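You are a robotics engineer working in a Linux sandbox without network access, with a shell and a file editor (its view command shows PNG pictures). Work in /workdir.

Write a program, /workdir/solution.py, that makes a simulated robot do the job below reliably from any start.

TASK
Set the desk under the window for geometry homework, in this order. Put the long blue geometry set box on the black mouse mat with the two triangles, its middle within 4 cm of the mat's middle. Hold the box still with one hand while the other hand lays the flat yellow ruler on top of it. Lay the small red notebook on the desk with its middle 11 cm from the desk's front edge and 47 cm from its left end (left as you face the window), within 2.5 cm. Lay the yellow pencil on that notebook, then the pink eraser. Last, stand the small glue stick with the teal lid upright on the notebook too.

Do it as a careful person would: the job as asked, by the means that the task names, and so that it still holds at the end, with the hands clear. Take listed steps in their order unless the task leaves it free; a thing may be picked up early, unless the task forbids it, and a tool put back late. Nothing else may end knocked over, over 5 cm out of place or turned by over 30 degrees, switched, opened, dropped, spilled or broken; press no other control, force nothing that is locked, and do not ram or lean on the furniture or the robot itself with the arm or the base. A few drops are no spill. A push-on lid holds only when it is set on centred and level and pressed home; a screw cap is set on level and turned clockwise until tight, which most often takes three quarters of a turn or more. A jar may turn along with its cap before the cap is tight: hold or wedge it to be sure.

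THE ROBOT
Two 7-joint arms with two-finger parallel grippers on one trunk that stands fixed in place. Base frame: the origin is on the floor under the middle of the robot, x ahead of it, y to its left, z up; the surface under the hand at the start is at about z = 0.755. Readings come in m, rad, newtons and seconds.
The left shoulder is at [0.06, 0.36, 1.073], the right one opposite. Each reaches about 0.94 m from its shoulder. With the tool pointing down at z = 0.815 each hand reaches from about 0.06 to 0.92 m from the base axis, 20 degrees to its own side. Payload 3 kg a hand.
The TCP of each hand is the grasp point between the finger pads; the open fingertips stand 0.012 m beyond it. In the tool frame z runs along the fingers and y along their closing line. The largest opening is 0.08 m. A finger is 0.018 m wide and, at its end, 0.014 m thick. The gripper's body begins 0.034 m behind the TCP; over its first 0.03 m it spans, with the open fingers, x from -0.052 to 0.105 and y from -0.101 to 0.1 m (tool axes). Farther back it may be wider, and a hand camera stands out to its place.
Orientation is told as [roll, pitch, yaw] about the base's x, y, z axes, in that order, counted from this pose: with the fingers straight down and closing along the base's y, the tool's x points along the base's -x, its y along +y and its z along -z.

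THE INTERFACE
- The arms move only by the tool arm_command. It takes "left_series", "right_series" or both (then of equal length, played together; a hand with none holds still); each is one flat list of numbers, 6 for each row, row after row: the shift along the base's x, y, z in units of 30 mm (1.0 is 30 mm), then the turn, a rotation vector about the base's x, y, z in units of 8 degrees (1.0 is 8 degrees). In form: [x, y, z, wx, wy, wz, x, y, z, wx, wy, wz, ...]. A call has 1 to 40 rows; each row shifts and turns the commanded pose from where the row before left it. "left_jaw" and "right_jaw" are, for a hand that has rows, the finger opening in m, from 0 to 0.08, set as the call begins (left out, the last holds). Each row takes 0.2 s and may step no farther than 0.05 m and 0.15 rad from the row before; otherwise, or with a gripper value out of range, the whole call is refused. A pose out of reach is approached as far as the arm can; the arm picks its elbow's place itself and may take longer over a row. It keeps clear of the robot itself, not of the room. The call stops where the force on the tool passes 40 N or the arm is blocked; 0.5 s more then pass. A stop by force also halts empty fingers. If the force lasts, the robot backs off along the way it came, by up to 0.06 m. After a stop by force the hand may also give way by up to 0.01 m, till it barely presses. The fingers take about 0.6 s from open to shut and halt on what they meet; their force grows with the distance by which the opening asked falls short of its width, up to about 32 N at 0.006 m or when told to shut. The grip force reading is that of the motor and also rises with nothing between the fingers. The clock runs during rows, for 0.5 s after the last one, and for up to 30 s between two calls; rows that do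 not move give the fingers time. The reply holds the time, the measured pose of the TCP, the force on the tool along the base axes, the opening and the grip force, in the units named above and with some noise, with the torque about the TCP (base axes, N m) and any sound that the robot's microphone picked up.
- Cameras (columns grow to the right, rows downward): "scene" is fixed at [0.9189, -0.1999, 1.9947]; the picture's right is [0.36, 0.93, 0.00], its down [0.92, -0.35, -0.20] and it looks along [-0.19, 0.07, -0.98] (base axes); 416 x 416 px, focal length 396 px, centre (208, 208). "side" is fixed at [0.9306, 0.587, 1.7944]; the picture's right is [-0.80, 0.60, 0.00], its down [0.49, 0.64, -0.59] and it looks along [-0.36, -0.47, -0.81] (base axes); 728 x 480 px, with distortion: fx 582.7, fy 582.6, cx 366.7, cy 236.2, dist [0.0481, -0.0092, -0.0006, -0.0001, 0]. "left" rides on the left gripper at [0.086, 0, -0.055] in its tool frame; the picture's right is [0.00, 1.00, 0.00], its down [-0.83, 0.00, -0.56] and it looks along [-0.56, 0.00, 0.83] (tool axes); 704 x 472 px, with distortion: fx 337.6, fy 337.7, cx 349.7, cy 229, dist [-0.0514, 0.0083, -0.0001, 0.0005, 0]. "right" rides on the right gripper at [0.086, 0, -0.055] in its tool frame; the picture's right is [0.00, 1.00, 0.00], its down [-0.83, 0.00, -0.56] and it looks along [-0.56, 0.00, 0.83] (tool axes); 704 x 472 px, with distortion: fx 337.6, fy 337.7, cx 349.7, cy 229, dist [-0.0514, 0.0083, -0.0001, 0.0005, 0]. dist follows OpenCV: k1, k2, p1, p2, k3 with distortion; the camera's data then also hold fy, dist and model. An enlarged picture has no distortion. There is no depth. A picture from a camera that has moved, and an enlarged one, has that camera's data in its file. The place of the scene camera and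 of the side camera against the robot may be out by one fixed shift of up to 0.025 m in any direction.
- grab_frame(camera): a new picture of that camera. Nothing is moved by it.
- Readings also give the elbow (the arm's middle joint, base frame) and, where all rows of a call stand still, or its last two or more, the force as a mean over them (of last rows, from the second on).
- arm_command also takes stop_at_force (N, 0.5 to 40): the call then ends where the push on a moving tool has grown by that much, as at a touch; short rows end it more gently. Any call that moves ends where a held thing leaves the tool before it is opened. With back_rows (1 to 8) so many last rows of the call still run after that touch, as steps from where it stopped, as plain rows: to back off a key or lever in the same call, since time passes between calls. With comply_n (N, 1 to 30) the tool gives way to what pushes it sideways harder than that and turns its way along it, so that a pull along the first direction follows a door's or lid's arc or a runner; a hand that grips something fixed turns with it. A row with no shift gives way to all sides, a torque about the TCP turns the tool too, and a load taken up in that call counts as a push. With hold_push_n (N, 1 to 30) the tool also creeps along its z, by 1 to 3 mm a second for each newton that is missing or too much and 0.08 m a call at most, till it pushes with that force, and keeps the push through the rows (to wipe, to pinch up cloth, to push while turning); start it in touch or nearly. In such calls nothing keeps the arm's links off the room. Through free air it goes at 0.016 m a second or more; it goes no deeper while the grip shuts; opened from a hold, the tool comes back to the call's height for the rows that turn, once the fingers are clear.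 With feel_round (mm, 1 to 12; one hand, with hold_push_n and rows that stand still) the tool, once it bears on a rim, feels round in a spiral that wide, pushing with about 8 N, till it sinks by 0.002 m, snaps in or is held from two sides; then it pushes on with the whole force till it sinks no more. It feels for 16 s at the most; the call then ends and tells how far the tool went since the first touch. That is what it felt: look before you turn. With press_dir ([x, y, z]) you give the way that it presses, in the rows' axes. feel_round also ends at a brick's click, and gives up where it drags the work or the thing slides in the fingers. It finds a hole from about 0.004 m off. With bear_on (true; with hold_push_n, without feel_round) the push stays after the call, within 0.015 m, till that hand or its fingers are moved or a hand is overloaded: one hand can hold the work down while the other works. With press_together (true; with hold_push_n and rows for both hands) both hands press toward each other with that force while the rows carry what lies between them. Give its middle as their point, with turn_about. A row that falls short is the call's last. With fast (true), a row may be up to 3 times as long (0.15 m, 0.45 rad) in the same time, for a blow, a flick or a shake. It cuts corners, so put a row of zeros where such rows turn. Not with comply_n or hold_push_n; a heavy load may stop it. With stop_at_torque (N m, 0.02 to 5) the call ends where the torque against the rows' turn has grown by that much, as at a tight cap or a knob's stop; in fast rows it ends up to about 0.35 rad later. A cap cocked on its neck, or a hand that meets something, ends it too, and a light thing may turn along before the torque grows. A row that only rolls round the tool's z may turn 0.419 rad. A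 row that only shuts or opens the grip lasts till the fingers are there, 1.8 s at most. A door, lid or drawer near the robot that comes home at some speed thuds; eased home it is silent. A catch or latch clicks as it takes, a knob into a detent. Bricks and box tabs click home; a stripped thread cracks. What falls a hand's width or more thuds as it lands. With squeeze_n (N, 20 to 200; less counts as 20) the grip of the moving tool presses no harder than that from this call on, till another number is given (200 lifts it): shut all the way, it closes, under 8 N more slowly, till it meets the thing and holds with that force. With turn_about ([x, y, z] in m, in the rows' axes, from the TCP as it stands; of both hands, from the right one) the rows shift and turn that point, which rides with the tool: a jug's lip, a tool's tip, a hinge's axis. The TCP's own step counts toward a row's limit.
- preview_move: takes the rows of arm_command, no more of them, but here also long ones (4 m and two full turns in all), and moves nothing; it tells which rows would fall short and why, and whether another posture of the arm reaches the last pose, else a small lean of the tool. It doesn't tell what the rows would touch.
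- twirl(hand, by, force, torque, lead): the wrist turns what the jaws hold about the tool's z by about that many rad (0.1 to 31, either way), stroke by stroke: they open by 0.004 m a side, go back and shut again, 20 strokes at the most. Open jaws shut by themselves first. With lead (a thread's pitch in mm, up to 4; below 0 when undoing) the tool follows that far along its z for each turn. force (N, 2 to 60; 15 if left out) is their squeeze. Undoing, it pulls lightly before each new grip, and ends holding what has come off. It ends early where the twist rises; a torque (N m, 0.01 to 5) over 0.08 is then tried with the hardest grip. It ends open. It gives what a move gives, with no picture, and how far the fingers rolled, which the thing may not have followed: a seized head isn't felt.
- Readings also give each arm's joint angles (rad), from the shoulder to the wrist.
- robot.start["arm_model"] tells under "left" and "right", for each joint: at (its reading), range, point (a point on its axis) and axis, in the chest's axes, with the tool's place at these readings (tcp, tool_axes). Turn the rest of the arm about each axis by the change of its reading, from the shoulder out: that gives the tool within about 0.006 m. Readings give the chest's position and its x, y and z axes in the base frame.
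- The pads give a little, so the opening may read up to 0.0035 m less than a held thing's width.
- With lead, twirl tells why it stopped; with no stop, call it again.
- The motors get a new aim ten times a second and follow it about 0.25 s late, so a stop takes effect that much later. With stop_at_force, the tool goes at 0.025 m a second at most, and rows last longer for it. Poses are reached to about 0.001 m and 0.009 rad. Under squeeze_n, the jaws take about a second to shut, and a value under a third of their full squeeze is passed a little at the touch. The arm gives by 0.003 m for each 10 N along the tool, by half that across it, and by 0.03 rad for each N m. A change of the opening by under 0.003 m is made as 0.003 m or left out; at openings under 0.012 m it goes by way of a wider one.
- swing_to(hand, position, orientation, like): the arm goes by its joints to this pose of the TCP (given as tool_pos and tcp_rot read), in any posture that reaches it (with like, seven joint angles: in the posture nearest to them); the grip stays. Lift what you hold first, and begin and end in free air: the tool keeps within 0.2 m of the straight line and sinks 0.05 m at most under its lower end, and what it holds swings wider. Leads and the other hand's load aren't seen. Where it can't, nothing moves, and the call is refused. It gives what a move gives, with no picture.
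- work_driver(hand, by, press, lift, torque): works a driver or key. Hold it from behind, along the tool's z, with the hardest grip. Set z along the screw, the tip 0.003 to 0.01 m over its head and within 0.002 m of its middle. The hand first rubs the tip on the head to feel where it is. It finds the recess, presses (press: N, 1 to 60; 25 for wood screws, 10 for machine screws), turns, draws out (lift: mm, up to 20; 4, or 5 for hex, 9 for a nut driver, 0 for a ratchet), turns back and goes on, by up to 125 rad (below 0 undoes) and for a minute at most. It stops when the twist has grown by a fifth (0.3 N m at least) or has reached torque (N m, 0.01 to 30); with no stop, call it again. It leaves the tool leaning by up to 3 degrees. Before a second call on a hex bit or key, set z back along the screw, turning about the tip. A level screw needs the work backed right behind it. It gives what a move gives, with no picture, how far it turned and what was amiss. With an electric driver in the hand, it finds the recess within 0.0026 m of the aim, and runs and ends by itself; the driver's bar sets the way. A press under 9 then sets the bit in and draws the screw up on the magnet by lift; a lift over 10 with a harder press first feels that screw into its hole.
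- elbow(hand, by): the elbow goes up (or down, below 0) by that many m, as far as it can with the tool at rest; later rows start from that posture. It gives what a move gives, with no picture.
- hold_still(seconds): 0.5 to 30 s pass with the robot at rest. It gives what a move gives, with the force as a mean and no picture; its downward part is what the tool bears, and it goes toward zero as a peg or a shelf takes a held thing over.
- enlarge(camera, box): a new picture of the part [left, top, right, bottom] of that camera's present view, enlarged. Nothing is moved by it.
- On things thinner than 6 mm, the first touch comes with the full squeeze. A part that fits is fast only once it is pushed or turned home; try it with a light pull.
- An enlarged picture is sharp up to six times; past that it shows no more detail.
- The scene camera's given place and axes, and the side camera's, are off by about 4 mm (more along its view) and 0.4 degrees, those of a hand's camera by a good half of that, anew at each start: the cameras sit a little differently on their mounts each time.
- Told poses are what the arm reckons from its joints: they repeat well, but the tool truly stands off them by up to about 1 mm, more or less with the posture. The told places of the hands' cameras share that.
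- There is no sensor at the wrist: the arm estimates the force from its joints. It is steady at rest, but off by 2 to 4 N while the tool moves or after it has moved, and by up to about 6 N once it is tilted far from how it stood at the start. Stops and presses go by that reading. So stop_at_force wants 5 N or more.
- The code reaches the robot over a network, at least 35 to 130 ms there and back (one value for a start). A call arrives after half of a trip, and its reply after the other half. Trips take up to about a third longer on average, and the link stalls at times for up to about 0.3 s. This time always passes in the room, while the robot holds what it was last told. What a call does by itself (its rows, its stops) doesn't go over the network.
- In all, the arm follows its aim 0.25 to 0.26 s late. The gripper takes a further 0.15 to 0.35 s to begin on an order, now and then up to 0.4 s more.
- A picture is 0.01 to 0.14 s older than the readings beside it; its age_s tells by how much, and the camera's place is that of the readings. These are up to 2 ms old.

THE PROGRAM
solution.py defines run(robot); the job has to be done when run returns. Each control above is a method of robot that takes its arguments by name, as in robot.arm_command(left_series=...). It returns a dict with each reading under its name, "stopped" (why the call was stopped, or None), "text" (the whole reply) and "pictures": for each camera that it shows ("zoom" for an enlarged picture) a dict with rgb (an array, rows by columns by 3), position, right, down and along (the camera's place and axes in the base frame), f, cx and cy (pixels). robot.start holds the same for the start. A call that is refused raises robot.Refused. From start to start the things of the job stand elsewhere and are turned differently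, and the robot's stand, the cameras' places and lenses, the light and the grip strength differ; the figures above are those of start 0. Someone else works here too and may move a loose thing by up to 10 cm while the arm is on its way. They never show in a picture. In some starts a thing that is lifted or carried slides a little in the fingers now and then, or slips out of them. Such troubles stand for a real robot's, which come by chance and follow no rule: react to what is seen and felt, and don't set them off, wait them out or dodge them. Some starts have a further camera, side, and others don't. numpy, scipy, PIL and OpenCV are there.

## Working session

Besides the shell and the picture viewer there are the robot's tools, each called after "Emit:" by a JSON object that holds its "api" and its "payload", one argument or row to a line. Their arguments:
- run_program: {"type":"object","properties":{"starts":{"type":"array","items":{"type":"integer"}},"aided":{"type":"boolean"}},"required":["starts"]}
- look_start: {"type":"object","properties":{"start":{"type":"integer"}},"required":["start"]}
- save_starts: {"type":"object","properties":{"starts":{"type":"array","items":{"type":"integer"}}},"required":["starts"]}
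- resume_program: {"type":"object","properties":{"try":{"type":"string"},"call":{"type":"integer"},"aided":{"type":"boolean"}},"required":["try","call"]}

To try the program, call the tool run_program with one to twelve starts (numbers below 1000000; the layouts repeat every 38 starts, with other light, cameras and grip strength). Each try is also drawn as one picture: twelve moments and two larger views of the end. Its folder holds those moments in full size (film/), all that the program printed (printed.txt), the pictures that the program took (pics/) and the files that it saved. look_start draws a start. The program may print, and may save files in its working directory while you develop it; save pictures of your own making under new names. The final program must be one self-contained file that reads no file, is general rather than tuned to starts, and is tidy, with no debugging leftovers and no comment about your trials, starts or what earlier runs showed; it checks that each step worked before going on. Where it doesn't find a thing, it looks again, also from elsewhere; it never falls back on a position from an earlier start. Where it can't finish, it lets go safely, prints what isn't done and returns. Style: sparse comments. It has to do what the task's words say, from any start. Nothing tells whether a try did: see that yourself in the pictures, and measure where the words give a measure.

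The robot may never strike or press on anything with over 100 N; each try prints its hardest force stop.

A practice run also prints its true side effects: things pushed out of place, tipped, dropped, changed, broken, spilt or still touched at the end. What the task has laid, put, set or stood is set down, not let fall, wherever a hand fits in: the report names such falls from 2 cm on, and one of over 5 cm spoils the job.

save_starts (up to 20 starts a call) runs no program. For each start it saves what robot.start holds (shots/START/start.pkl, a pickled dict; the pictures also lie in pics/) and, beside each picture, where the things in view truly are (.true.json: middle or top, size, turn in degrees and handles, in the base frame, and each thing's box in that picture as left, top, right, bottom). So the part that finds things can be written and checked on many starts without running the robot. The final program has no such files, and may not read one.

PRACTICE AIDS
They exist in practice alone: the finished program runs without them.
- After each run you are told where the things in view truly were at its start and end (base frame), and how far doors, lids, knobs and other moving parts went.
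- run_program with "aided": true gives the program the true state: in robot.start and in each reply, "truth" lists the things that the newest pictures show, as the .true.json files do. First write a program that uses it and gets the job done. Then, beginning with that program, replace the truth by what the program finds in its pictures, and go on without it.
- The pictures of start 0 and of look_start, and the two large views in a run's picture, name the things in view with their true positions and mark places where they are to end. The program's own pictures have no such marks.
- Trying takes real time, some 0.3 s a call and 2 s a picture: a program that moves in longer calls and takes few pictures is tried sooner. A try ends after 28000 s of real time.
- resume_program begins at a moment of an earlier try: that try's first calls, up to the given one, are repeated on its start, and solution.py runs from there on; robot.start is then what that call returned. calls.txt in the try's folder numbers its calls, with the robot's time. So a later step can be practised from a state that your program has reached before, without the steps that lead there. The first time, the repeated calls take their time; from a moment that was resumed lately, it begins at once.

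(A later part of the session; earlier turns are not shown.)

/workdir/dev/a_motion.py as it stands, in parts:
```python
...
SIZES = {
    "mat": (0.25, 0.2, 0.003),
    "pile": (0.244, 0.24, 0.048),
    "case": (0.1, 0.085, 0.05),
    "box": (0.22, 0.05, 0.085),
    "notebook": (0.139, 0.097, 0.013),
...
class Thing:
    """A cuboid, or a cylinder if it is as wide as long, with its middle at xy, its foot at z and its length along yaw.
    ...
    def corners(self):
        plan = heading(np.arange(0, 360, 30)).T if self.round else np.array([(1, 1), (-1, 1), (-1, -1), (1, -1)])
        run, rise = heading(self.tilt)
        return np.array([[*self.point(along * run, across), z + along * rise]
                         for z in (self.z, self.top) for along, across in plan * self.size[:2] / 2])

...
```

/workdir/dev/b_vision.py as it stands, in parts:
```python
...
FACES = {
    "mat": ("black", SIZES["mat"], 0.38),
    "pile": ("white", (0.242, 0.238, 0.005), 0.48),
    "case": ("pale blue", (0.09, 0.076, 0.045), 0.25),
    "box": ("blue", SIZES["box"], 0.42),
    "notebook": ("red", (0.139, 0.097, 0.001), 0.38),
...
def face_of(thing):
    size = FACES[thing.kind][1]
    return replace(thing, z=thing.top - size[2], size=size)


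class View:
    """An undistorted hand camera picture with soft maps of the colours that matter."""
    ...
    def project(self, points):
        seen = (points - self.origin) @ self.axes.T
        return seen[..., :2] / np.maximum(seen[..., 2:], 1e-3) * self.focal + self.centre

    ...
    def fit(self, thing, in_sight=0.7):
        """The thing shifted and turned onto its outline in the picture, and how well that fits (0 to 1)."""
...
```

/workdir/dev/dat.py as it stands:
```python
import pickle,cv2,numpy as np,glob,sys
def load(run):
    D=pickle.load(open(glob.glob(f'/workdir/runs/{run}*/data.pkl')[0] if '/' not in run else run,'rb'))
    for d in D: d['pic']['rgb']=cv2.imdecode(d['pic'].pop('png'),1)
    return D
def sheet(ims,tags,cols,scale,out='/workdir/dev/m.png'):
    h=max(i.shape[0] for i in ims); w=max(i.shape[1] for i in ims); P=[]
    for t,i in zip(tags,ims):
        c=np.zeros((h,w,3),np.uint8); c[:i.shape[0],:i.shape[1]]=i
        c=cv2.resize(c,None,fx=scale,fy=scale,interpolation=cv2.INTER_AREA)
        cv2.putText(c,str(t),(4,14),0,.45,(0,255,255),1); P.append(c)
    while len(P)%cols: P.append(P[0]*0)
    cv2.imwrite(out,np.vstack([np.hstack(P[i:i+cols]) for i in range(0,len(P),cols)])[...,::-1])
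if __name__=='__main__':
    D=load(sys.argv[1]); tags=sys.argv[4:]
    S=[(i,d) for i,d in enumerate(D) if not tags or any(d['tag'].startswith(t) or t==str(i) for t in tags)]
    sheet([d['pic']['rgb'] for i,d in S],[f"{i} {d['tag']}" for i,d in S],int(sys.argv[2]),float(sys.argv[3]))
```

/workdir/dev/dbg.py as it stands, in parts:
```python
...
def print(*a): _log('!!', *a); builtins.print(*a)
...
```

Emit:
{"api": "run_program", "payload": {
  "starts": [1001,1002,1003,1004,1005,1006,1007,1008,1009,1010]
}}

```text
start 1001: the program ran to its end; ended at 340 s after 146 calls; force stops 0; side effects: none; picture: runs/019_start1001/film.png
truly, at the start (base frame, m): geometry set box middle [0.741, -0.391, 0.797], turned -151.0 degrees; mouse mat middle [0.77, -0.12, 0.756], turned -90.0 degrees; ruler middle [0.536, -0.059, 0.756], turned -105.0 degrees; notebook middle [0.61, 0.318, 0.81], turned 1.0 degrees; window desk top [0.79, -0.1, 0.755], turned -90.0 degrees; pencil middle [0.551, -0.216, 0.758], turned -5.0 degrees; big pink eraser middle [0.521, -0.285, 0.764], turned -1.0 degrees; glue stick middle [0.71, 0.08, 0.78], turned -90.0 degrees; glue stick lid middle [0.71, 0.08, 0.812], turned -90.0 degrees; workbook middle [0.649, 0.313, 0.798], turned -83.0 degrees; workbook middle [0.647, 0.317, 0.789], turned -84.0 degrees; workbook middle [0.652, 0.312, 0.781], turned -90.0 degrees; workbook middle [0.65, 0.316, 0.774], turned -86.0 degrees; earphone case middle [0.72, 0.315, 0.828], turned -85.0 degrees; workbook middle [0.653, 0.315, 0.767], turned -86.0 degrees; workbook middle [0.652, 0.313, 0.759], turned -83.0 degrees
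truly, at the end (base frame, m): geometry set box middle [0.771, -0.12, 0.8], turned -89.0 degrees; mouse mat middle [0.77, -0.12, 0.756], turned -90.0 degrees; ruler middle [0.77, -0.147, 0.844], turned -91.0 degrees; notebook middle [0.592, 0.015, 0.762], turned 0.0 degrees; window desk top [0.79, -0.1, 0.755], turned -90.0 degrees; pencil middle [0.558, 0.025, 0.772], turned 89.0 degrees; big pink eraser middle [0.609, -0.017, 0.777], turned 89.0 degrees; glue stick middle [0.6, 0.045, 0.794], turned -104.0 degrees; pen middle [0.55, -0.56, 0.759], turned -90.0 degrees; workbook middle [0.649, 0.312, 0.798], turned -83.0 degrees; workbook middle [0.647, 0.317, 0.789], turned -84.0 degrees; workbook middle [0.652, 0.312, 0.781], turned -90.0 degrees; workbook middle [0.65, 0.316, 0.774], turned -86.0 degrees; workbook middle [0.653, 0.315, 0.767], turned -86.0 degrees; workbook middle [0.652, 0.313, 0.759], turned -83.0 degrees
truly, parts that move: desk lamp head turns from 0 (shut) to 50 (open) degrees: 0.1 at the start, 0.1 to 0.1 on the way, 0.1 at the end; monitor power key slides from 0 (shut) to 2 (open) mm: -0 at the start, -0 to -0 on the way, -0 at the end; grey laptop lid turns from 0 (shut) to 110 (open) degrees: -0 at the start, -0 to -0 on the way, -0 at the end; desk lamp key slides from 0 (shut) to 2 (open) mm: -0 at the start, -0 to -0 on the way, -0 at the end
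Trying again: the eraser may have moved.
The desk is set.

start 1002: the program ran to its end; ended at 321 s after 131 calls; force stops 0; side effects: none; picture: runs/019_start1002/film.png
truly, at the start (base frame, m): geometry set box middle [0.758, -0.32, 0.797], turned -125.0 degrees; mouse mat middle [0.77, -0.02, 0.756], turned -90.0 degrees; ruler middle [0.521, 0.045, 0.756], turned -87.0 degrees; notebook middle [0.61, 0.418, 0.81], turned 1.0 degrees; window desk top [0.79, 0.0, 0.755], turned -90.0 degrees; pencil middle [0.569, -0.079, 0.758], turned -4.0 degrees; big pink eraser middle [0.532, -0.294, 0.764], turned 122.0 degrees; glue stick middle [0.71, 0.18, 0.78], turned -90.0 degrees; workbook middle [0.649, 0.413, 0.798], turned -83.0 degrees; workbook middle [0.647, 0.417, 0.789], turned -84.0 degrees; workbook middle [0.652, 0.412, 0.781], turned -90.0 degrees; workbook middle [0.65, 0.416, 0.774], turned -86.0 degrees; earphone case middle [0.72, 0.415, 0.828], turned -85.0 degrees; workbook middle [0.653, 0.415, 0.767], turned -86.0 degrees; workbook middle [0.652, 0.413, 0.759], turned -83.0 degrees; glue stick lid middle [0.71, 0.18, 0.812], turned -90.0 degrees
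truly, at the end (base frame, m): geometry set box middle [0.774, -0.017, 0.8], turned -89.0 degrees; mouse mat middle [0.77, -0.02, 0.756], turned -90.0 degrees; ruler middle [0.771, -0.04, 0.844], turned -90.0 degrees; notebook middle [0.595, 0.123, 0.762], turned 1.0 degrees; window desk top [0.79, 0.0, 0.755], turned -90.0 degrees; pencil middle [0.56, 0.133, 0.772], turned 91.0 degrees; big pink eraser middle [0.61, 0.093, 0.777], turned 90.0 degrees; glue stick middle [0.613, 0.163, 0.794], turned -99.0 degrees; pen middle [0.55, -0.46, 0.759], turned -90.0 degrees; workbook middle [0.649, 0.412, 0.798], turned -83.0 degrees; workbook middle [0.647, 0.417, 0.789], turned -84.0 degrees; workbook middle [0.652, 0.412, 0.781], turned -90.0 degrees; workbook middle [0.65, 0.416, 0.774], turned -86.0 degrees; workbook middle [0.653, 0.415, 0.767], turned -86.0 degrees; workbook middle [0.652, 0.413, 0.759], turned -83.0 degrees; earphone case middle [0.72, 0.414, 0.828], turned -85.0 degrees
truly, parts that move: desk lamp head turns from 0 (shut) to 50 (open) degrees: 0.1 at the start, 0.1 to 0.1 on the way, 0.1 at the end; monitor power key slides from 0 (shut) to 2 (open) mm: -0 at the start, -0 to -0 on the way, -0 at the end; grey laptop lid turns from 0 (shut) to 110 (open) degrees: -0 at the start, -0 to -0 on the way, -0 at the end; desk lamp key slides from 0 (shut) to 2 (open) mm: -0 at the start, -0 to -0 on the way, -0 at the end; hand fan rotor turns from 0 (shut) to 360 (open) degrees: -0 at the start, -0 to -0 on the way, -0 at the end
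The desk is set.

start 1003: the program ran to its end; ended at 381 s after 159 calls; force stops 0; side effects: none; picture: runs/019_start1003/film.png
truly, at the start (base frame, m): geometry set box middle [0.569, -0.468, 0.797], turned -91.0 degrees; mouse mat middle [0.72, -0.07, 0.756], turned -90.0 degrees; ruler middle [0.499, -0.209, 0.756], turned 93.0 degrees; notebook middle [0.56, 0.368, 0.81], turned 1.0 degrees; window desk top [0.74, -0.05, 0.755], turned -90.0 degrees; pencil middle [0.57, -0.12, 0.758], turned -90.0 degrees; big pink eraser middle [0.64, -0.533, 0.764], turned -118.0 degrees; glue stick middle [0.66, 0.13, 0.78], turned -90.0 degrees; glue stick lid middle [0.66, 0.13, 0.812], turned -90.0 degrees; earphone case middle [0.67, 0.365, 0.828], turned -85.0 degrees; workbook middle [0.599, 0.363, 0.798], turned -83.0 degrees; workbook middle [0.597, 0.367, 0.789], turned -84.0 degrees; workbook middle [0.602, 0.363, 0.781], turned -90.0 degrees; workbook middle [0.6, 0.367, 0.774], turned -86.0 degrees; workbook middle [0.603, 0.365, 0.767], turned -86.0 degrees; workbook middle [0.602, 0.364, 0.759], turned -83.0 degrees
truly, at the end (base frame, m): geometry set box middle [0.72, -0.068, 0.8], turned -90.0 degrees; mouse mat middle [0.72, -0.07, 0.756], turned -90.0 degrees; ruler middle [0.719, -0.096, 0.844], turned 90.0 degrees; notebook middle [0.545, 0.067, 0.762], turned -1.0 degrees; window desk top [0.74, -0.05, 0.755], turned -90.0 degrees; pencil middle [0.514, 0.06, 0.772], turned -90.0 degrees; big pink eraser middle [0.563, 0.041, 0.777], turned -90.0 degrees; glue stick middle [0.556, 0.102, 0.794], turned -114.0 degrees; pen middle [0.5, -0.51, 0.759], turned -90.0 degrees; workbook middle [0.599, 0.362,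 0.798], turned -83.0 degrees; workbook middle [0.597, 0.367, 0.789], turned -84.0 degrees; workbook middle [0.602, 0.362, 0.781], turned -90.0 degrees; workbook middle [0.6, 0.366, 0.774], turned -86.0 degrees; workbook middle [0.603, 0.365, 0.767], turned -86.0 degrees; workbook middle [0.602, 0.364, 0.759], turned -83.0 degrees; earphone case middle [0.67, 0.365, 0.828], turned -85.0 degrees
truly, parts that move: desk lamp head turns from 0 (shut) to 50 (open) degrees: 0.1 at the start, 0.1 to 0.1 on the way, 0.1 at the end; grey laptop lid turns from 0 (shut) to 110 (open) degrees: -0 at the start, -0 to -0 on the way, -0 at the end; desk lamp key slides from 0 (shut) to 2 (open) mm: -0 at the start, -0 to -0 on the way, -0 at the end
Trying again: the glue slipped out.
The desk is set.

start 1004: the program ran to its end; ended at 347 s after 163 calls; force stops 0; side effects: none; picture: runs/019_start1004/film.png
truly, at the start (base frame, m): geometry set box middle [0.756, -0.563, 0.797], turned -110.0 degrees; mouse mat middle [0.79, -0.128, 0.756], turned 98.0 degrees; ruler middle [0.54, 0.014, 0.756], turned -135.0 degrees; notebook middle [0.61, 0.318, 0.81], turned 1.0 degrees; window desk top [0.79, -0.1, 0.755], turned -90.0 degrees; pencil middle [0.722, -0.354, 0.758], turned -19.0 degrees; big pink eraser middle [0.603, -0.51, 0.764], turned 93.0 degrees; glue stick middle [0.71, 0.08, 0.78], turned -90.0 degrees; glue stick lid middle [0.71, 0.08, 0.812], turned -90.0 degrees; workbook middle [0.649, 0.313, 0.798], turned -83.0 degrees; earphone case middle [0.72, 0.315, 0.828], turned -85.0 degrees; workbook middle [0.647, 0.317, 0.789], turned -84.0 degrees; workbook middle [0.652, 0.312, 0.781], turned -90.0 degrees; workbook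 middle [0.65, 0.316, 0.774], turned -86.0 degrees; pen middle [0.55, -0.56, 0.759], turned -90.0 degrees; workbook middle [0.653, 0.315, 0.767], turned -86.0 degrees
truly, at the end (base frame, m): geometry set box middle [0.795, -0.13, 0.8], turned -79.0 degrees; mouse mat middle [0.79, -0.128, 0.756], turned 98.0 degrees; ruler middle [0.801, -0.161, 0.844], turned -80.0 degrees; notebook middle [0.61, 0.318, 0.81], turned 1.0 degrees; window desk top [0.79, -0.1, 0.755], turned -90.0 degrees; pencil middle [0.722, -0.354, 0.758], turned -19.0 degrees; big pink eraser middle [0.603, -0.51, 0.764], turned 93.0 degrees; glue stick middle [0.71, 0.08, 0.78], turned -90.0 degrees; pen middle [0.55, -0.56, 0.759], turned -90.0 degrees; workbook middle [0.649, 0.313, 0.798], turned -83.0 degrees; workbook middle [0.647, 0.317, 0.789], turned -84.0 degrees; workbook middle [0.652, 0.312, 0.781], turned -90.0 degrees; workbook middle [0.65, 0.316, 0.774], turned -86.0 degrees; workbook middle [0.653, 0.315, 0.767], turned -86.0 degrees; workbook middle [0.652, 0.313, 0.759], turned -83.0 degrees
truly, parts that move: desk lamp head turns from 0 (shut) to 50 (open) degrees: 0.1 at the start, 0.1 to 0.1 on the way, 0.1 at the end; monitor power key slides from 0 (shut) to 2 (open) mm: -0 at the start, -0 to -0 on the way, -0 at the end; grey laptop lid turns from 0 (shut) to 110 (open) degrees: -0 at the start, -0 to -0 on the way, -0 at the end; desk lamp key slides from 0 (shut) to 2 (open) mm: -0 at the start, -0 to -0 on the way, -0 at the end
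Trying again: the ruler may have moved.
Trying again: the ruler wasn't found.
Trying again: the ruler wasn't found.
Trying again: the ruler wasn't found.
Not done: the ruler on the box, the notebook at its place, the pencil on the notebook, the eraser on the notebook, the glue stick on the notebook.

start 1005: the program ran to its end; ended at 376 s after 147 calls; force stops 0; side effects: none; picture: runs/019_start1005/film.png
truly, at the start (base frame, m): geometry set box middle [0.763, -0.36, 0.797], turned 129.0 degrees; mouse mat middle [0.77, -0.12, 0.756], turned -90.0 degrees; ruler middle [0.566, -0.022, 0.756], turned -79.0 degrees; notebook middle [0.61, 0.318, 0.81], turned 1.0 degrees; window desk top [0.79, -0.1, 0.755], turned -90.0 degrees; pencil middle [0.523, -0.272, 0.758], turned 109.0 degrees; big pink eraser middle [0.779, -0.55, 0.764], turned 144.0 degrees; glue stick middle [0.71, 0.08, 0.78], turned -90.0 degrees; glue stick lid middle [0.71, 0.08, 0.812], turned -90.0 degrees; workbook middle [0.649, 0.313, 0.798], turned -83.0 degrees; earphone case middle [0.72, 0.315, 0.828], turned -85.0 degrees; workbook middle [0.647, 0.317, 0.789], turned -84.0 degrees; workbook middle [0.652, 0.312, 0.781], turned -90.0 degrees; workbook middle [0.65, 0.316, 0.774], turned -86.0 degrees; workbook middle [0.653, 0.315, 0.767], turned -86.0 degrees; workbook middle [0.652, 0.313, 0.759], turned -83.0 degrees
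truly, at the end (base frame, m): geometry set box middle [0.77, -0.121, 0.8], turned 90.0 degrees; mouse mat middle [0.77, -0.12, 0.756], turned -90.0 degrees; ruler middle [0.771, -0.147, 0.844], turned -91.0 degrees; notebook middle [0.59, 0.021, 0.762], turned 0.0 degrees; window desk top [0.79, -0.1, 0.755], turned -90.0 degrees; pencil middle [0.559, 0.026, 0.772], turned 91.0 degrees; big pink eraser middle [0.61, -0.008, 0.777], turned 91.0 degrees; glue stick middle [0.6, 0.052, 0.794], turned -113.0 degrees; pen middle [0.55, -0.56, 0.759], turned -90.0 degrees; workbook middle [0.649, 0.312, 0.798], turned -83.0 degrees; workbook middle [0.647, 0.317, 0.789], turned -84.0 degrees; workbook middle [0.652, 0.312, 0.781], turned -90.0 degrees; workbook middle [0.65, 0.316, 0.774], turned -86.0 degrees; workbook middle [0.653, 0.315, 0.767], turned -86.0 degrees; workbook middle [0.652, 0.313, 0.759], turned -83.0 degrees
truly, parts that move: desk lamp head turns from 0 (shut) to 50 (open) degrees: 0.1 at the start, 0.1 to 0.1 on the way, 0.1 at the end; monitor power key slides from 0 (shut) to 2 (open) mm: -0 at the start, -0 to -0 on the way, -0 at the end; grey laptop lid turns from 0 (shut) to 110 (open) degrees: -0 at the start, -0 to -0 on the way, -0 at the end; desk lamp key slides from 0 (shut) to 2 (open) mm: -0 at the start, -0 to -0 on the way, -0 at the end
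Trying again: the ruler may have moved.
Trying again: the glue slipped out.
The desk is set.

start 1006: the program ran to its end; ended at 321 s after 130 calls; force stops 0; side effects: none; picture: runs/019_start1006/film.png
truly, at the start (base frame, m): geometry set box middle [0.517, -0.35, 0.797], turned 16.0 degrees; mouse mat middle [0.72, -0.12, 0.756], turned -90.0 degrees; ruler middle [0.511, -0.126, 0.756], turned 100.0 degrees; notebook middle [0.56, 0.318, 0.81], turned 1.0 degrees; window desk top [0.74, -0.1, 0.755], turned -90.0 degrees; pencil middle [0.721, -0.348, 0.758], turned 147.0 degrees; big pink eraser middle [0.613, -0.594, 0.764], turned -119.0 degrees; glue stick middle [0.66, 0.08, 0.78], turned -90.0 degrees; glue stick lid middle [0.66, 0.08, 0.812], turned -90.0 degrees; earphone case middle [0.67, 0.315, 0.828], turned -85.0 degrees; workbook middle [0.599, 0.313, 0.798], turned -83.0 degrees; workbook middle [0.597, 0.317, 0.789], turned -84.0 degrees; workbook middle [0.602, 0.312, 0.781], turned -90.0 degrees; workbook middle [0.6, 0.316, 0.774], turned -86.0 degrees; workbook middle [0.603, 0.315, 0.767], turned -86.0 degrees; workbook middle [0.602, 0.313, 0.759], turned -83.0 degrees
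truly, at the end (base frame, m): geometry set box middle [0.719, -0.121, 0.8], turned 90.0 degrees; mouse mat middle [0.72, -0.12, 0.756], turned -90.0 degrees; ruler middle [0.718, -0.145, 0.844], turned 89.0 degrees; notebook middle [0.544, 0.019, 0.762], turned 0.0 degrees; window desk top [0.74, -0.1, 0.755], turned -90.0 degrees; pencil middle [0.511, 0.024, 0.772], turned 91.0 degrees; big pink eraser middle [0.561, -0.006, 0.777], turned -89.0 degrees; glue stick middle [0.553, 0.05, 0.794], turned -100.0 degrees; pen middle [0.5, -0.56, 0.759], turned -90.0 degrees; workbook middle [0.599, 0.312, 0.798], turned -83.0 degrees; workbook middle [0.597, 0.317, 0.789], turned -84.0 degrees; workbook middle [0.602, 0.312, 0.781], turned -90.0 degrees; workbook middle [0.6, 0.316, 0.774], turned -86.0 degrees; workbook middle [0.603, 0.315, 0.767], turned -86.0 degrees; workbook middle [0.602, 0.313, 0.759], turned -83.0 degrees; earphone case middle [0.67, 0.315, 0.828], turned -85.0 degrees
truly, parts that move: desk lamp head turns from 0 (shut) to 50 (open) degrees: 0.1 at the start, 0.1 to 0.1 on the way, 0.1 at the end; monitor power key slides from 0 (shut) to 2 (open) mm: -0 at the start, -0 to -0 on the way, -0 at the end; desk lamp key slides from 0 (shut) to 2 (open) mm: -0 at the start, -0 to -0 on the way, -0 at the end; grey laptop lid turns from 0 (shut) to 110 (open) degrees: -0 at the start, -0 to -0 on the way, -0 at the end; hand fan rotor turns from 0 (shut) to 360 (open) degrees: -0 at the start, -0 to -0 on the way, -0 at the end
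The desk is set.

start 1007: the program ran to its end; ended at 552 s after 242 calls; force stops 0; side effects: none; picture: runs/019_start1007/film.png
truly, at the start (base frame, m): geometry set box middle [0.592, -0.291, 0.797], turned 90.0 degrees; mouse mat middle [0.77, -0.07, 0.756], turned -90.0 degrees; ruler middle [0.527, 0.07, 0.756], turned 71.0 degrees; notebook middle [0.61, 0.368, 0.81], turned 1.0 degrees; window desk top [0.79, -0.05, 0.755], turned -90.0 degrees; pencil middle [0.724, -0.313, 0.758], turned 84.0 degrees; big pink eraser middle [0.821, -0.324, 0.764], turned -177.0 degrees; glue stick middle [0.71, 0.13, 0.78], turned -90.0 degrees; workbook middle [0.649, 0.363, 0.798], turned -83.0 degrees; workbook middle [0.647, 0.367, 0.789], turned -84.0 degrees; earphone case middle [0.72, 0.365, 0.828], turned -85.0 degrees; workbook middle [0.652, 0.363, 0.781], turned -90.0 degrees; workbook middle [0.65, 0.367, 0.774], turned -86.0 degrees; workbook middle [0.653, 0.365, 0.767], turned -86.0 degrees; workbook middle [0.652, 0.364, 0.759], turned -83.0 degrees; glue stick lid middle [0.71, 0.13, 0.812], turned -90.0 degrees
truly, at the end (base frame, m): geometry set box middle [0.774, -0.069, 0.8], turned 89.0 degrees; mouse mat middle [0.77, -0.07, 0.756], turned -90.0 degrees; ruler middle [0.773, -0.095, 0.844], turned 90.0 degrees; notebook middle [0.593, 0.067, 0.762], turned 0.0 degrees; window desk top [0.79, -0.05, 0.755], turned -90.0 degrees; pencil middle [0.565, 0.076, 0.772], turned 91.0 degrees; big pink eraser middle [0.62, 0.035, 0.777], turned -90.0 degrees; glue stick middle [0.606, 0.103, 0.794], turned -103.0 degrees; pen middle [0.55, -0.51, 0.759], turned -90.0 degrees; workbook middle [0.649, 0.363, 0.798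], turned -83.0 degrees; workbook middle [0.647, 0.367, 0.789], turned -84.0 degrees; workbook middle [0.652, 0.362, 0.781], turned -90.0 degrees; workbook middle [0.65, 0.366, 0.774], turned -86.0 degrees; workbook middle [0.653, 0.365, 0.767], turned -86.0 degrees; workbook middle [0.652, 0.364, 0.759], turned -83.0 degrees; earphone case middle [0.72, 0.365, 0.828], turned -85.0 degrees
truly, parts that move: desk lamp head turns from 0 (shut) to 50 (open) degrees: 0.1 at the start, 0.1 to 0.1 on the way, 0.1 at the end; monitor power key slides from 0 (shut) to 2 (open) mm: -0 at the start, -0 to -0 on the way, -0 at the end; grey laptop lid turns from 0 (shut) to 110 (open) degrees: -0 at the start, -0 to -0 on the way, -0 at the end; desk lamp key slides from 0 (shut) to 2 (open) mm: -0 at the start, -0 to -0 on the way, -0 at the end; hand fan rotor turns from 0 (shut) to 360 (open) degrees: -0 at the start, -0 to -0 on the way, -0 at the end
Trying again: the box wasn't found.
Trying again: the box wasn't found.
Trying again: the box wasn't found.
Not done: the box on the mat, the ruler on the box.

start 1008: the program ran to its end; ended at 321 s after 139 calls; force stops 0; side effects: none; picture: runs/019_start1008/film.png
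truly, at the start (base frame, m): geometry set box middle [0.503, -0.391, 0.797], turned 65.0 degrees; mouse mat middle [0.605, -0.08, 0.756], turned 96.0 degrees; ruler middle [0.403, 0.031, 0.756], turned 28.0 degrees; notebook middle [0.41, 0.368, 0.81], turned 1.0 degrees; window desk top [0.59, -0.05, 0.755], turned -90.0 degrees; pencil middle [0.327, -0.309, 0.758], turned -116.0 degrees; big pink eraser middle [0.619, -0.369, 0.764], turned 123.0 degrees; glue stick middle [0.51, 0.13, 0.78], turned -90.0 degrees; monitor power key middle [0.777, -0.32, 0.889], slid to -0.0 (shut 0.0, open 0.002); earphone case middle [0.52, 0.365, 0.828], turned -85.0 degrees; glue stick lid middle [0.51, 0.13, 0.812], turned -90.0 degrees; monitor middle [0.805, -0.05, 0.997], turned -90.0 degrees; desk lamp middle [0.725, 0.347, 0.971], turned -90.0 degrees; desk lamp head middle [0.745, 0.112, 1.247], turned to 0.1 degrees (shut 0.0, open 50.0); desk lamp key middle [0.685, 0.33, 0.776], slid to -0.0 (shut 0.0, open 0.002); workbook middle [0.449, 0.363, 0.798], turned -83.0 degrees
truly, at the end (base frame, m): geometry set box middle [0.605, -0.08, 0.8], turned 90.0 degrees; mouse mat middle [0.605, -0.08, 0.756], turned 96.0 degrees; ruler middle [0.606, -0.105, 0.844], turned 89.0 degrees; notebook middle [0.393, 0.07, 0.762], turned 0.0 degrees; window desk top [0.59, -0.05, 0.755], turned -90.0 degrees; pencil middle [0.363, 0.064, 0.772], turned -90.0 degrees; big pink eraser middle [0.412, 0.041, 0.777], turned 90.0 degrees; glue stick middle [0.404, 0.102, 0.794], turned -101.0 degrees; workbook middle [0.449, 0.362, 0.798], turned -83.0 degrees; pen middle [0.35, -0.51, 0.759], turned -90.0 degrees; workbook middle [0.447, 0.367, 0.789], turned -84.0 degrees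; earphone case middle [0.52, 0.365, 0.828], turned -85.0 degrees; workbook middle [0.452, 0.362, 0.781], turned -90.0 degrees; workbook middle [0.45, 0.366, 0.774], turned -86.0 degrees; workbook middle [0.453, 0.365, 0.767], turned -86.0 degrees; workbook middle [0.452, 0.363, 0.759], turned -83.0 degrees
truly, parts that move: monitor power key slides from 0 (shut) to 2 (open) mm: -0 at the start, -0 to -0 on the way, -0 at the end; desk lamp head turns from 0 (shut) to 50 (open) degrees: 0.1 at the start, 0.1 to 0.1 on the way, 0.1 at the end; desk lamp key slides from 0 (shut) to 2 (open) mm: -0 at the start, -0 to -0 on the way, -0 at the end; grey laptop lid turns from 0 (shut) to 110 (open) degrees: -0 at the start, -0 to -0 on the way, -0 at the end; hand fan rotor turns from 0 (shut) to 360 (open) degrees: -0 at the start, -0 to -0 on the way, -0 at the end
Trying again: the box may have moved.
The desk is set.

start 1009: the program ran to its end; ended at 315 s after 130 calls; force stops 0; side effects: none; picture: runs/019_start1009/film.png
truly, at the start (base frame, m): geometry set box middle [0.651, -0.495, 0.797], turned 108.0 degrees; mouse mat middle [0.72, -0.07, 0.756], turned -90.0 degrees; ruler middle [0.491, 0.059, 0.756], turned 79.0 degrees; notebook middle [0.56, 0.368, 0.81], turned 1.0 degrees; window desk top [0.74, -0.05, 0.755], turned -90.0 degrees; pencil middle [0.538, -0.124, 0.758], turned -142.0 degrees; big pink eraser middle [0.721, -0.269, 0.764], turned 89.0 degrees; glue stick middle [0.66, 0.13, 0.78], turned -90.0 degrees; glue stick lid middle [0.66, 0.13, 0.812], turned -90.0 degrees; earphone case middle [0.67, 0.365, 0.828], turned -85.0 degrees; workbook middle [0.599, 0.363, 0.798], turned -83.0 degrees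; workbook middle [0.597, 0.367, 0.789], turned -84.0 degrees; workbook middle [0.602, 0.362, 0.781], turned -90.0 degrees; workbook middle [0.6, 0.366, 0.774], turned -86.0 degrees; workbook middle [0.603, 0.365, 0.767], turned -86.0 degrees; workbook middle [0.602, 0.363, 0.759], turned -83.0 degrees
truly, at the end (base frame, m): geometry set box middle [0.722, -0.066, 0.8], turned 90.0 degrees; mouse mat middle [0.72, -0.07, 0.756], turned -90.0 degrees; ruler middle [0.721, -0.093, 0.844], turned 90.0 degrees; notebook middle [0.544, 0.066, 0.762], turned 0.0 degrees; window desk top [0.74, -0.05, 0.755], turned -90.0 degrees; pencil middle [0.514, 0.063, 0.772], turned -90.0 degrees; big pink eraser middle [0.57, 0.039, 0.777], turned 90.0 degrees; glue stick middle [0.557, 0.103, 0.794], turned -96.0 degrees; pen middle [0.5, -0.51, 0.759], turned -90.0 degrees; workbook middle [0.599, 0.362, 0.798], turned -83.0 degrees; workbook middle [0.597, 0.367, 0.789], turned -84.0 degrees; workbook middle [0.602, 0.362, 0.781], turned -90.0 degrees; workbook middle [0.6, 0.366, 0.774], turned -86.0 degrees; workbook middle [0.603, 0.365, 0.767], turned -86.0 degrees; workbook middle [0.602, 0.363, 0.759], turned -83.0 degrees; earphone case middle [0.67, 0.365, 0.828], turned -85.0 degrees
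truly, parts that move: desk lamp head turns from 0 (shut) to 50 (open) degrees: 0.1 at the start, 0.1 to 0.1 on the way, 0.1 at the end; monitor power key slides from 0 (shut) to 2 (open) mm: -0 at the start, -0 to -0 on the way, -0 at the end; grey laptop lid turns from 0 (shut) to 110 (open) degrees: -0 at the start, -0 to -0 on the way, -0 at the end; desk lamp key slides from 0 (shut) to 2 (open) mm: -0 at the start, -0 to -0 on the way, -0 at the end; hand fan rotor turns from 0 (shut) to 360 (open) degrees: -0 at the start, -0 to -0 on the way, -0 at the end
The desk is set.

start 1010: the program ran to its end; ended at 341 s after 139 calls; force stops 0; side effects: none; picture: runs/019_start1010/film.png
truly, at the start (base frame, m): geometry set box middle [0.666, -0.465, 0.797], turned 61.0 degrees; mouse mat middle [0.753, -0.099, 0.756], turned 90.0 degrees; ruler middle [0.465, -0.194, 0.756], turned -107.0 degrees; notebook middle [0.56, 0.318, 0.81], turned 1.0 degrees; window desk top [0.74, -0.1, 0.755], turned -90.0 degrees; pencil middle [0.594, -0.249, 0.758], turned 97.0 degrees; big pink eraser middle [0.485, -0.413, 0.764], turned 167.0 degrees; glue stick middle [0.66, 0.08, 0.78], turned -90.0 degrees; glue stick lid middle [0.66, 0.08, 0.812], turned -90.0 degrees; workbook middle [0.599, 0.313, 0.798], turned -83.0 degrees; earphone case middle [0.67, 0.315, 0.828], turned -85.0 degrees; workbook middle [0.597, 0.317, 0.789], turned -84.0 degrees; workbook middle [0.602, 0.312, 0.781], turned -90.0 degrees; workbook middle [0.6, 0.316, 0.774], turned -86.0 degrees; workbook middle [0.603, 0.315, 0.767], turned -86.0 degrees; workbook middle [0.602, 0.313, 0.759], turned -83.0 degrees
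truly, at the end (base frame, m): geometry set box middle [0.76, -0.099, 0.8], turned 90.0 degrees; mouse mat middle [0.753, -0.099, 0.756], turned 90.0 degrees; ruler middle [0.761, -0.125, 0.844], turned -90.0 degrees; notebook middle [0.542, 0.023, 0.762], turned 0.0 degrees; window desk top [0.74, -0.1, 0.755], turned -90.0 degrees; pencil middle [0.516, 0.032, 0.772], turned 90.0 degrees; big pink eraser middle [0.571, -0.004, 0.777], turned 89.0 degrees; glue stick middle [0.557, 0.06, 0.794], turned -101.0 degrees; pen middle [0.5, -0.56, 0.759], turned -90.0 degrees; workbook middle [0.599, 0.312, 0.798], turned -83.0 degrees; workbook middle [0.597, 0.317, 0.789], turned -84.0 degrees; workbook middle [0.602, 0.312, 0.781], turned -90.0 degrees; workbook middle [0.6, 0.316, 0.774], turned -86.0 degrees; workbook middle [0.603, 0.315, 0.767], turned -86.0 degrees; workbook middle [0.602, 0.313, 0.759], turned -83.0 degrees; earphone case middle [0.67, 0.315, 0.828], turned -85.0 degrees
truly, parts that move: desk lamp head turns from 0 (shut) to 50 (open) degrees: 0.1 at the start, 0.1 to 0.1 on the way, 0.1 at the end; monitor power key slides from 0 (shut) to 2 (open) mm: -0 at the start, -0 to -0 on the way, -0 at the end; grey laptop lid turns from 0 (shut) to 110 (open) degrees: -0 at the start, -0 to -0 on the way, -0 at the end; desk lamp key slides from 0 (shut) to 2 (open) mm: -0 at the start, -0 to -0 on the way, -0 at the end; hand fan rotor turns from 0 (shut) to 360 (open) degrees: -0 at the start, -0 to -0 on the way, -0 at the end
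Trying again: the box may have moved.
The desk is set.
```

```bash
cd /workdir/runs; ls 019_start1004/pics | head -50 | tr '\n' ' '; echo; ls 019_start1004/pics | wc -l; ls 019_start1007/pics | grep png | tr '\n' ' '; cat 019_start1004/pics/$(ls 019_start1004/pics | grep json | sed -n 12p); grep -n "grab" 019_start1004/calls.txt | head -40 | cut -c1-100
```

```text
000_left.json 000_left.png 000_right.json 000_right.png 000_scene.json 000_scene.png 000_side.json 000_side.png 003_left.json 003_left.png 006_left.json 006_left.png 008_left.json 008_left.png 011_left.json 011_left.png 015_right.json 015_right.png 018_right.json 018_right.png 020_right.json 020_right.png 021_right.json 021_right.png 033_right.json 033_right.png 035_right.json 035_right.png 038_right.json 038_right.png 039_right.json 039_right.png 044_right.json 044_right.png 046_right.json 046_right.png 049_right.json 049_right.png 050_right.json 050_right.png 072_right.json 072_right.png 074_right.json 074_right.png 076_right.json 076_right.png 079_right.json 079_right.png 081_right.json 081_right.png 
132
000_left.png 000_right.png 000_scene.png 000_side.png 003_left.png 006_left.png 008_left.png 011_left.png 015_right.png 018_right.png 020_right.png 021_right.png 033_right.png 035_right.png 038_right.png 039_right.png 061_right.png 065_left.png 073_left.png 093_left.png 100_left.png 104_right.png 106_right.png 107_right.png 117_right.png 119_right.png 122_right.png 123_right.png 132_right.png 136_left.png 138_left.png 139_left.png 144_left.png 151_left.png 154_right.png 156_right.png 158_right.png 161_right.png 164_left.png 166_left.png 170_right.png 172_right.png 174_right.png 176_right.png 178_right.png 180_right.png 184_left.png 187_right.png 189_right.png 193_left.png 196_right.png 198_right.png 200_right.png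 202_right.png 206_left.png 208_left.png 211_right.png 213_right.png 215_right.png 218_right.png 220_right.png 222_right.png 224_right.png 226_right.png 229_left.png 233_right.png 235_right.png 238_left.png 241_right.png 244_right.png 246_right.png 248_right.png 251_left.png 253_left.png 256_right.png 259_right.png 261_right.png 263_right.png 265_right.png 267_right.png 269_right.png 271_right.png 275_left.png 278_right.png 280_right.png 283_left.png {"position": [0.728, -0.638, 0.9335], "right": [-0.9379, 0.3468, -0.0037], "down": [0.2857, 0.7788, 0.5584], "along": [0.1965, 0.5226, -0.8296], "f": 337.6, "cx": 349.7, "cy": 229.0, "fy": 337.7, "dist": [-0.0514, 0.0083, -0.0001, 0.0005, 0], "model": "radial", "age_s": 0.049}3:3 4.0 s grab_frame
5:5 6.9 s grab_frame
7:7 8.8 s grab_frame
9:9 14.2 s grab_frame
12:12 23.4 s grab_frame
14:14 27.5 s grab_frame
16:16 31.5 s grab_frame
17:17 31.6 s grab_frame
25:25 57.4 s grab_frame
27:27 60.5 s grab_frame
29:29 65.2 s grab_frame
30:30 65.3 s grab_frame
34:34 73.0 s grab_frame
36:36 74.6 s grab_frame
38:38 79.3 s grab_frame
39:39 79.4 s grab_frame
55:55 126.6 s grab_frame
57:57 129.4 s grab_frame
59:59 132.3 s grab_frame
61:61 135.3 s grab_frame
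63:63 137.2 s grab_frame
65:65 140.0 s grab_frame
68:68 147.3 s grab_frame
70:70 150.9 s grab_frame
73:73 159.2 s grab_frame
75:75 163.2 s grab_frame
77:77 166.1 s grab_frame
79:79 168.6 s grab_frame
81:81 172.4 s grab_frame
83:83 175.3 s grab_frame
86:86 183.2 s grab_frame
89:89 191.2 s grab_frame
91:91 194.1 s grab_frame
94:94 201.8 s grab_frame
97:97 208.8 s grab_frame
99:99 211.6 s grab_frame
101:101 213.5 s grab_frame
103:103 216.4 s grab_frame
106:106 223.3 s grab_frame
108:108 226.9 s grab_frame
```

```bash
cd /workdir/dev; cat > raw.py <<'EOF'
import json,cv2,numpy as np,glob
def pic(run,n):
    f=glob.glob(f'/workdir/runs/{run}/pics/{n:03d}_*.png')[0]; p=json.load(open(f[:-3]+'json')); p['rgb']=cv2.imread(f)[...,::-1].copy(); return p
EOF
python - <<'EOF'
exec(open('a_motion.py').read()+open('b_vision.py').read())
import dat,raw
I=[]
for r,n,t in [('019_start1004',72,Thing('ruler',np.array([.801,-.161]),-80,.843,SIZES['ruler'])),('019_start1004',74,Thing('ruler',np.array([.801,-.161]),-80,.843,SIZES['ruler'])),('019_start1007',154,Thing('box',np.array([.774,-.069]),89,.758,SIZES['box'])),('019_start1007',156,Thing('box',np.array([.774,-.069]),89,.758,SIZES['box']))]:
    v=View(raw.pic(r,n),.08); f,q=v.fit(t); print(r,n,f.xy,f.yaw,q)
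    im=(v.rgb*255).astype(np.uint8).copy(); m=np.dstack([v.maps[FACES[t.name][0]]*255*(.5+.5*v.free)]*3).astype(np.uint8)
    cv2.polylines(m,[cv2.convexHull(v.project(face_of(f).corners()).astype(np.int32))],True,(0,255,0),1)
    I.append(np.hstack([im,m]))
dat.sheet(I,range(4),1,.72)
EOF
```

```text
019_start1004 72 [ 0.80022133 -0.1583065 ] -80.38034091070723 0.4740124166632692
019_start1004 74 [ 0.8005073  -0.15931205] -80.0 0.5149487480521202
019_start1007 154 [ 0.77603117 -0.07166901] 89.46686919428907 0.7429140951856971
019_start1007 156 [ 0.77701117 -0.07082   ] 89.60436141655542 0.861101222038269
```

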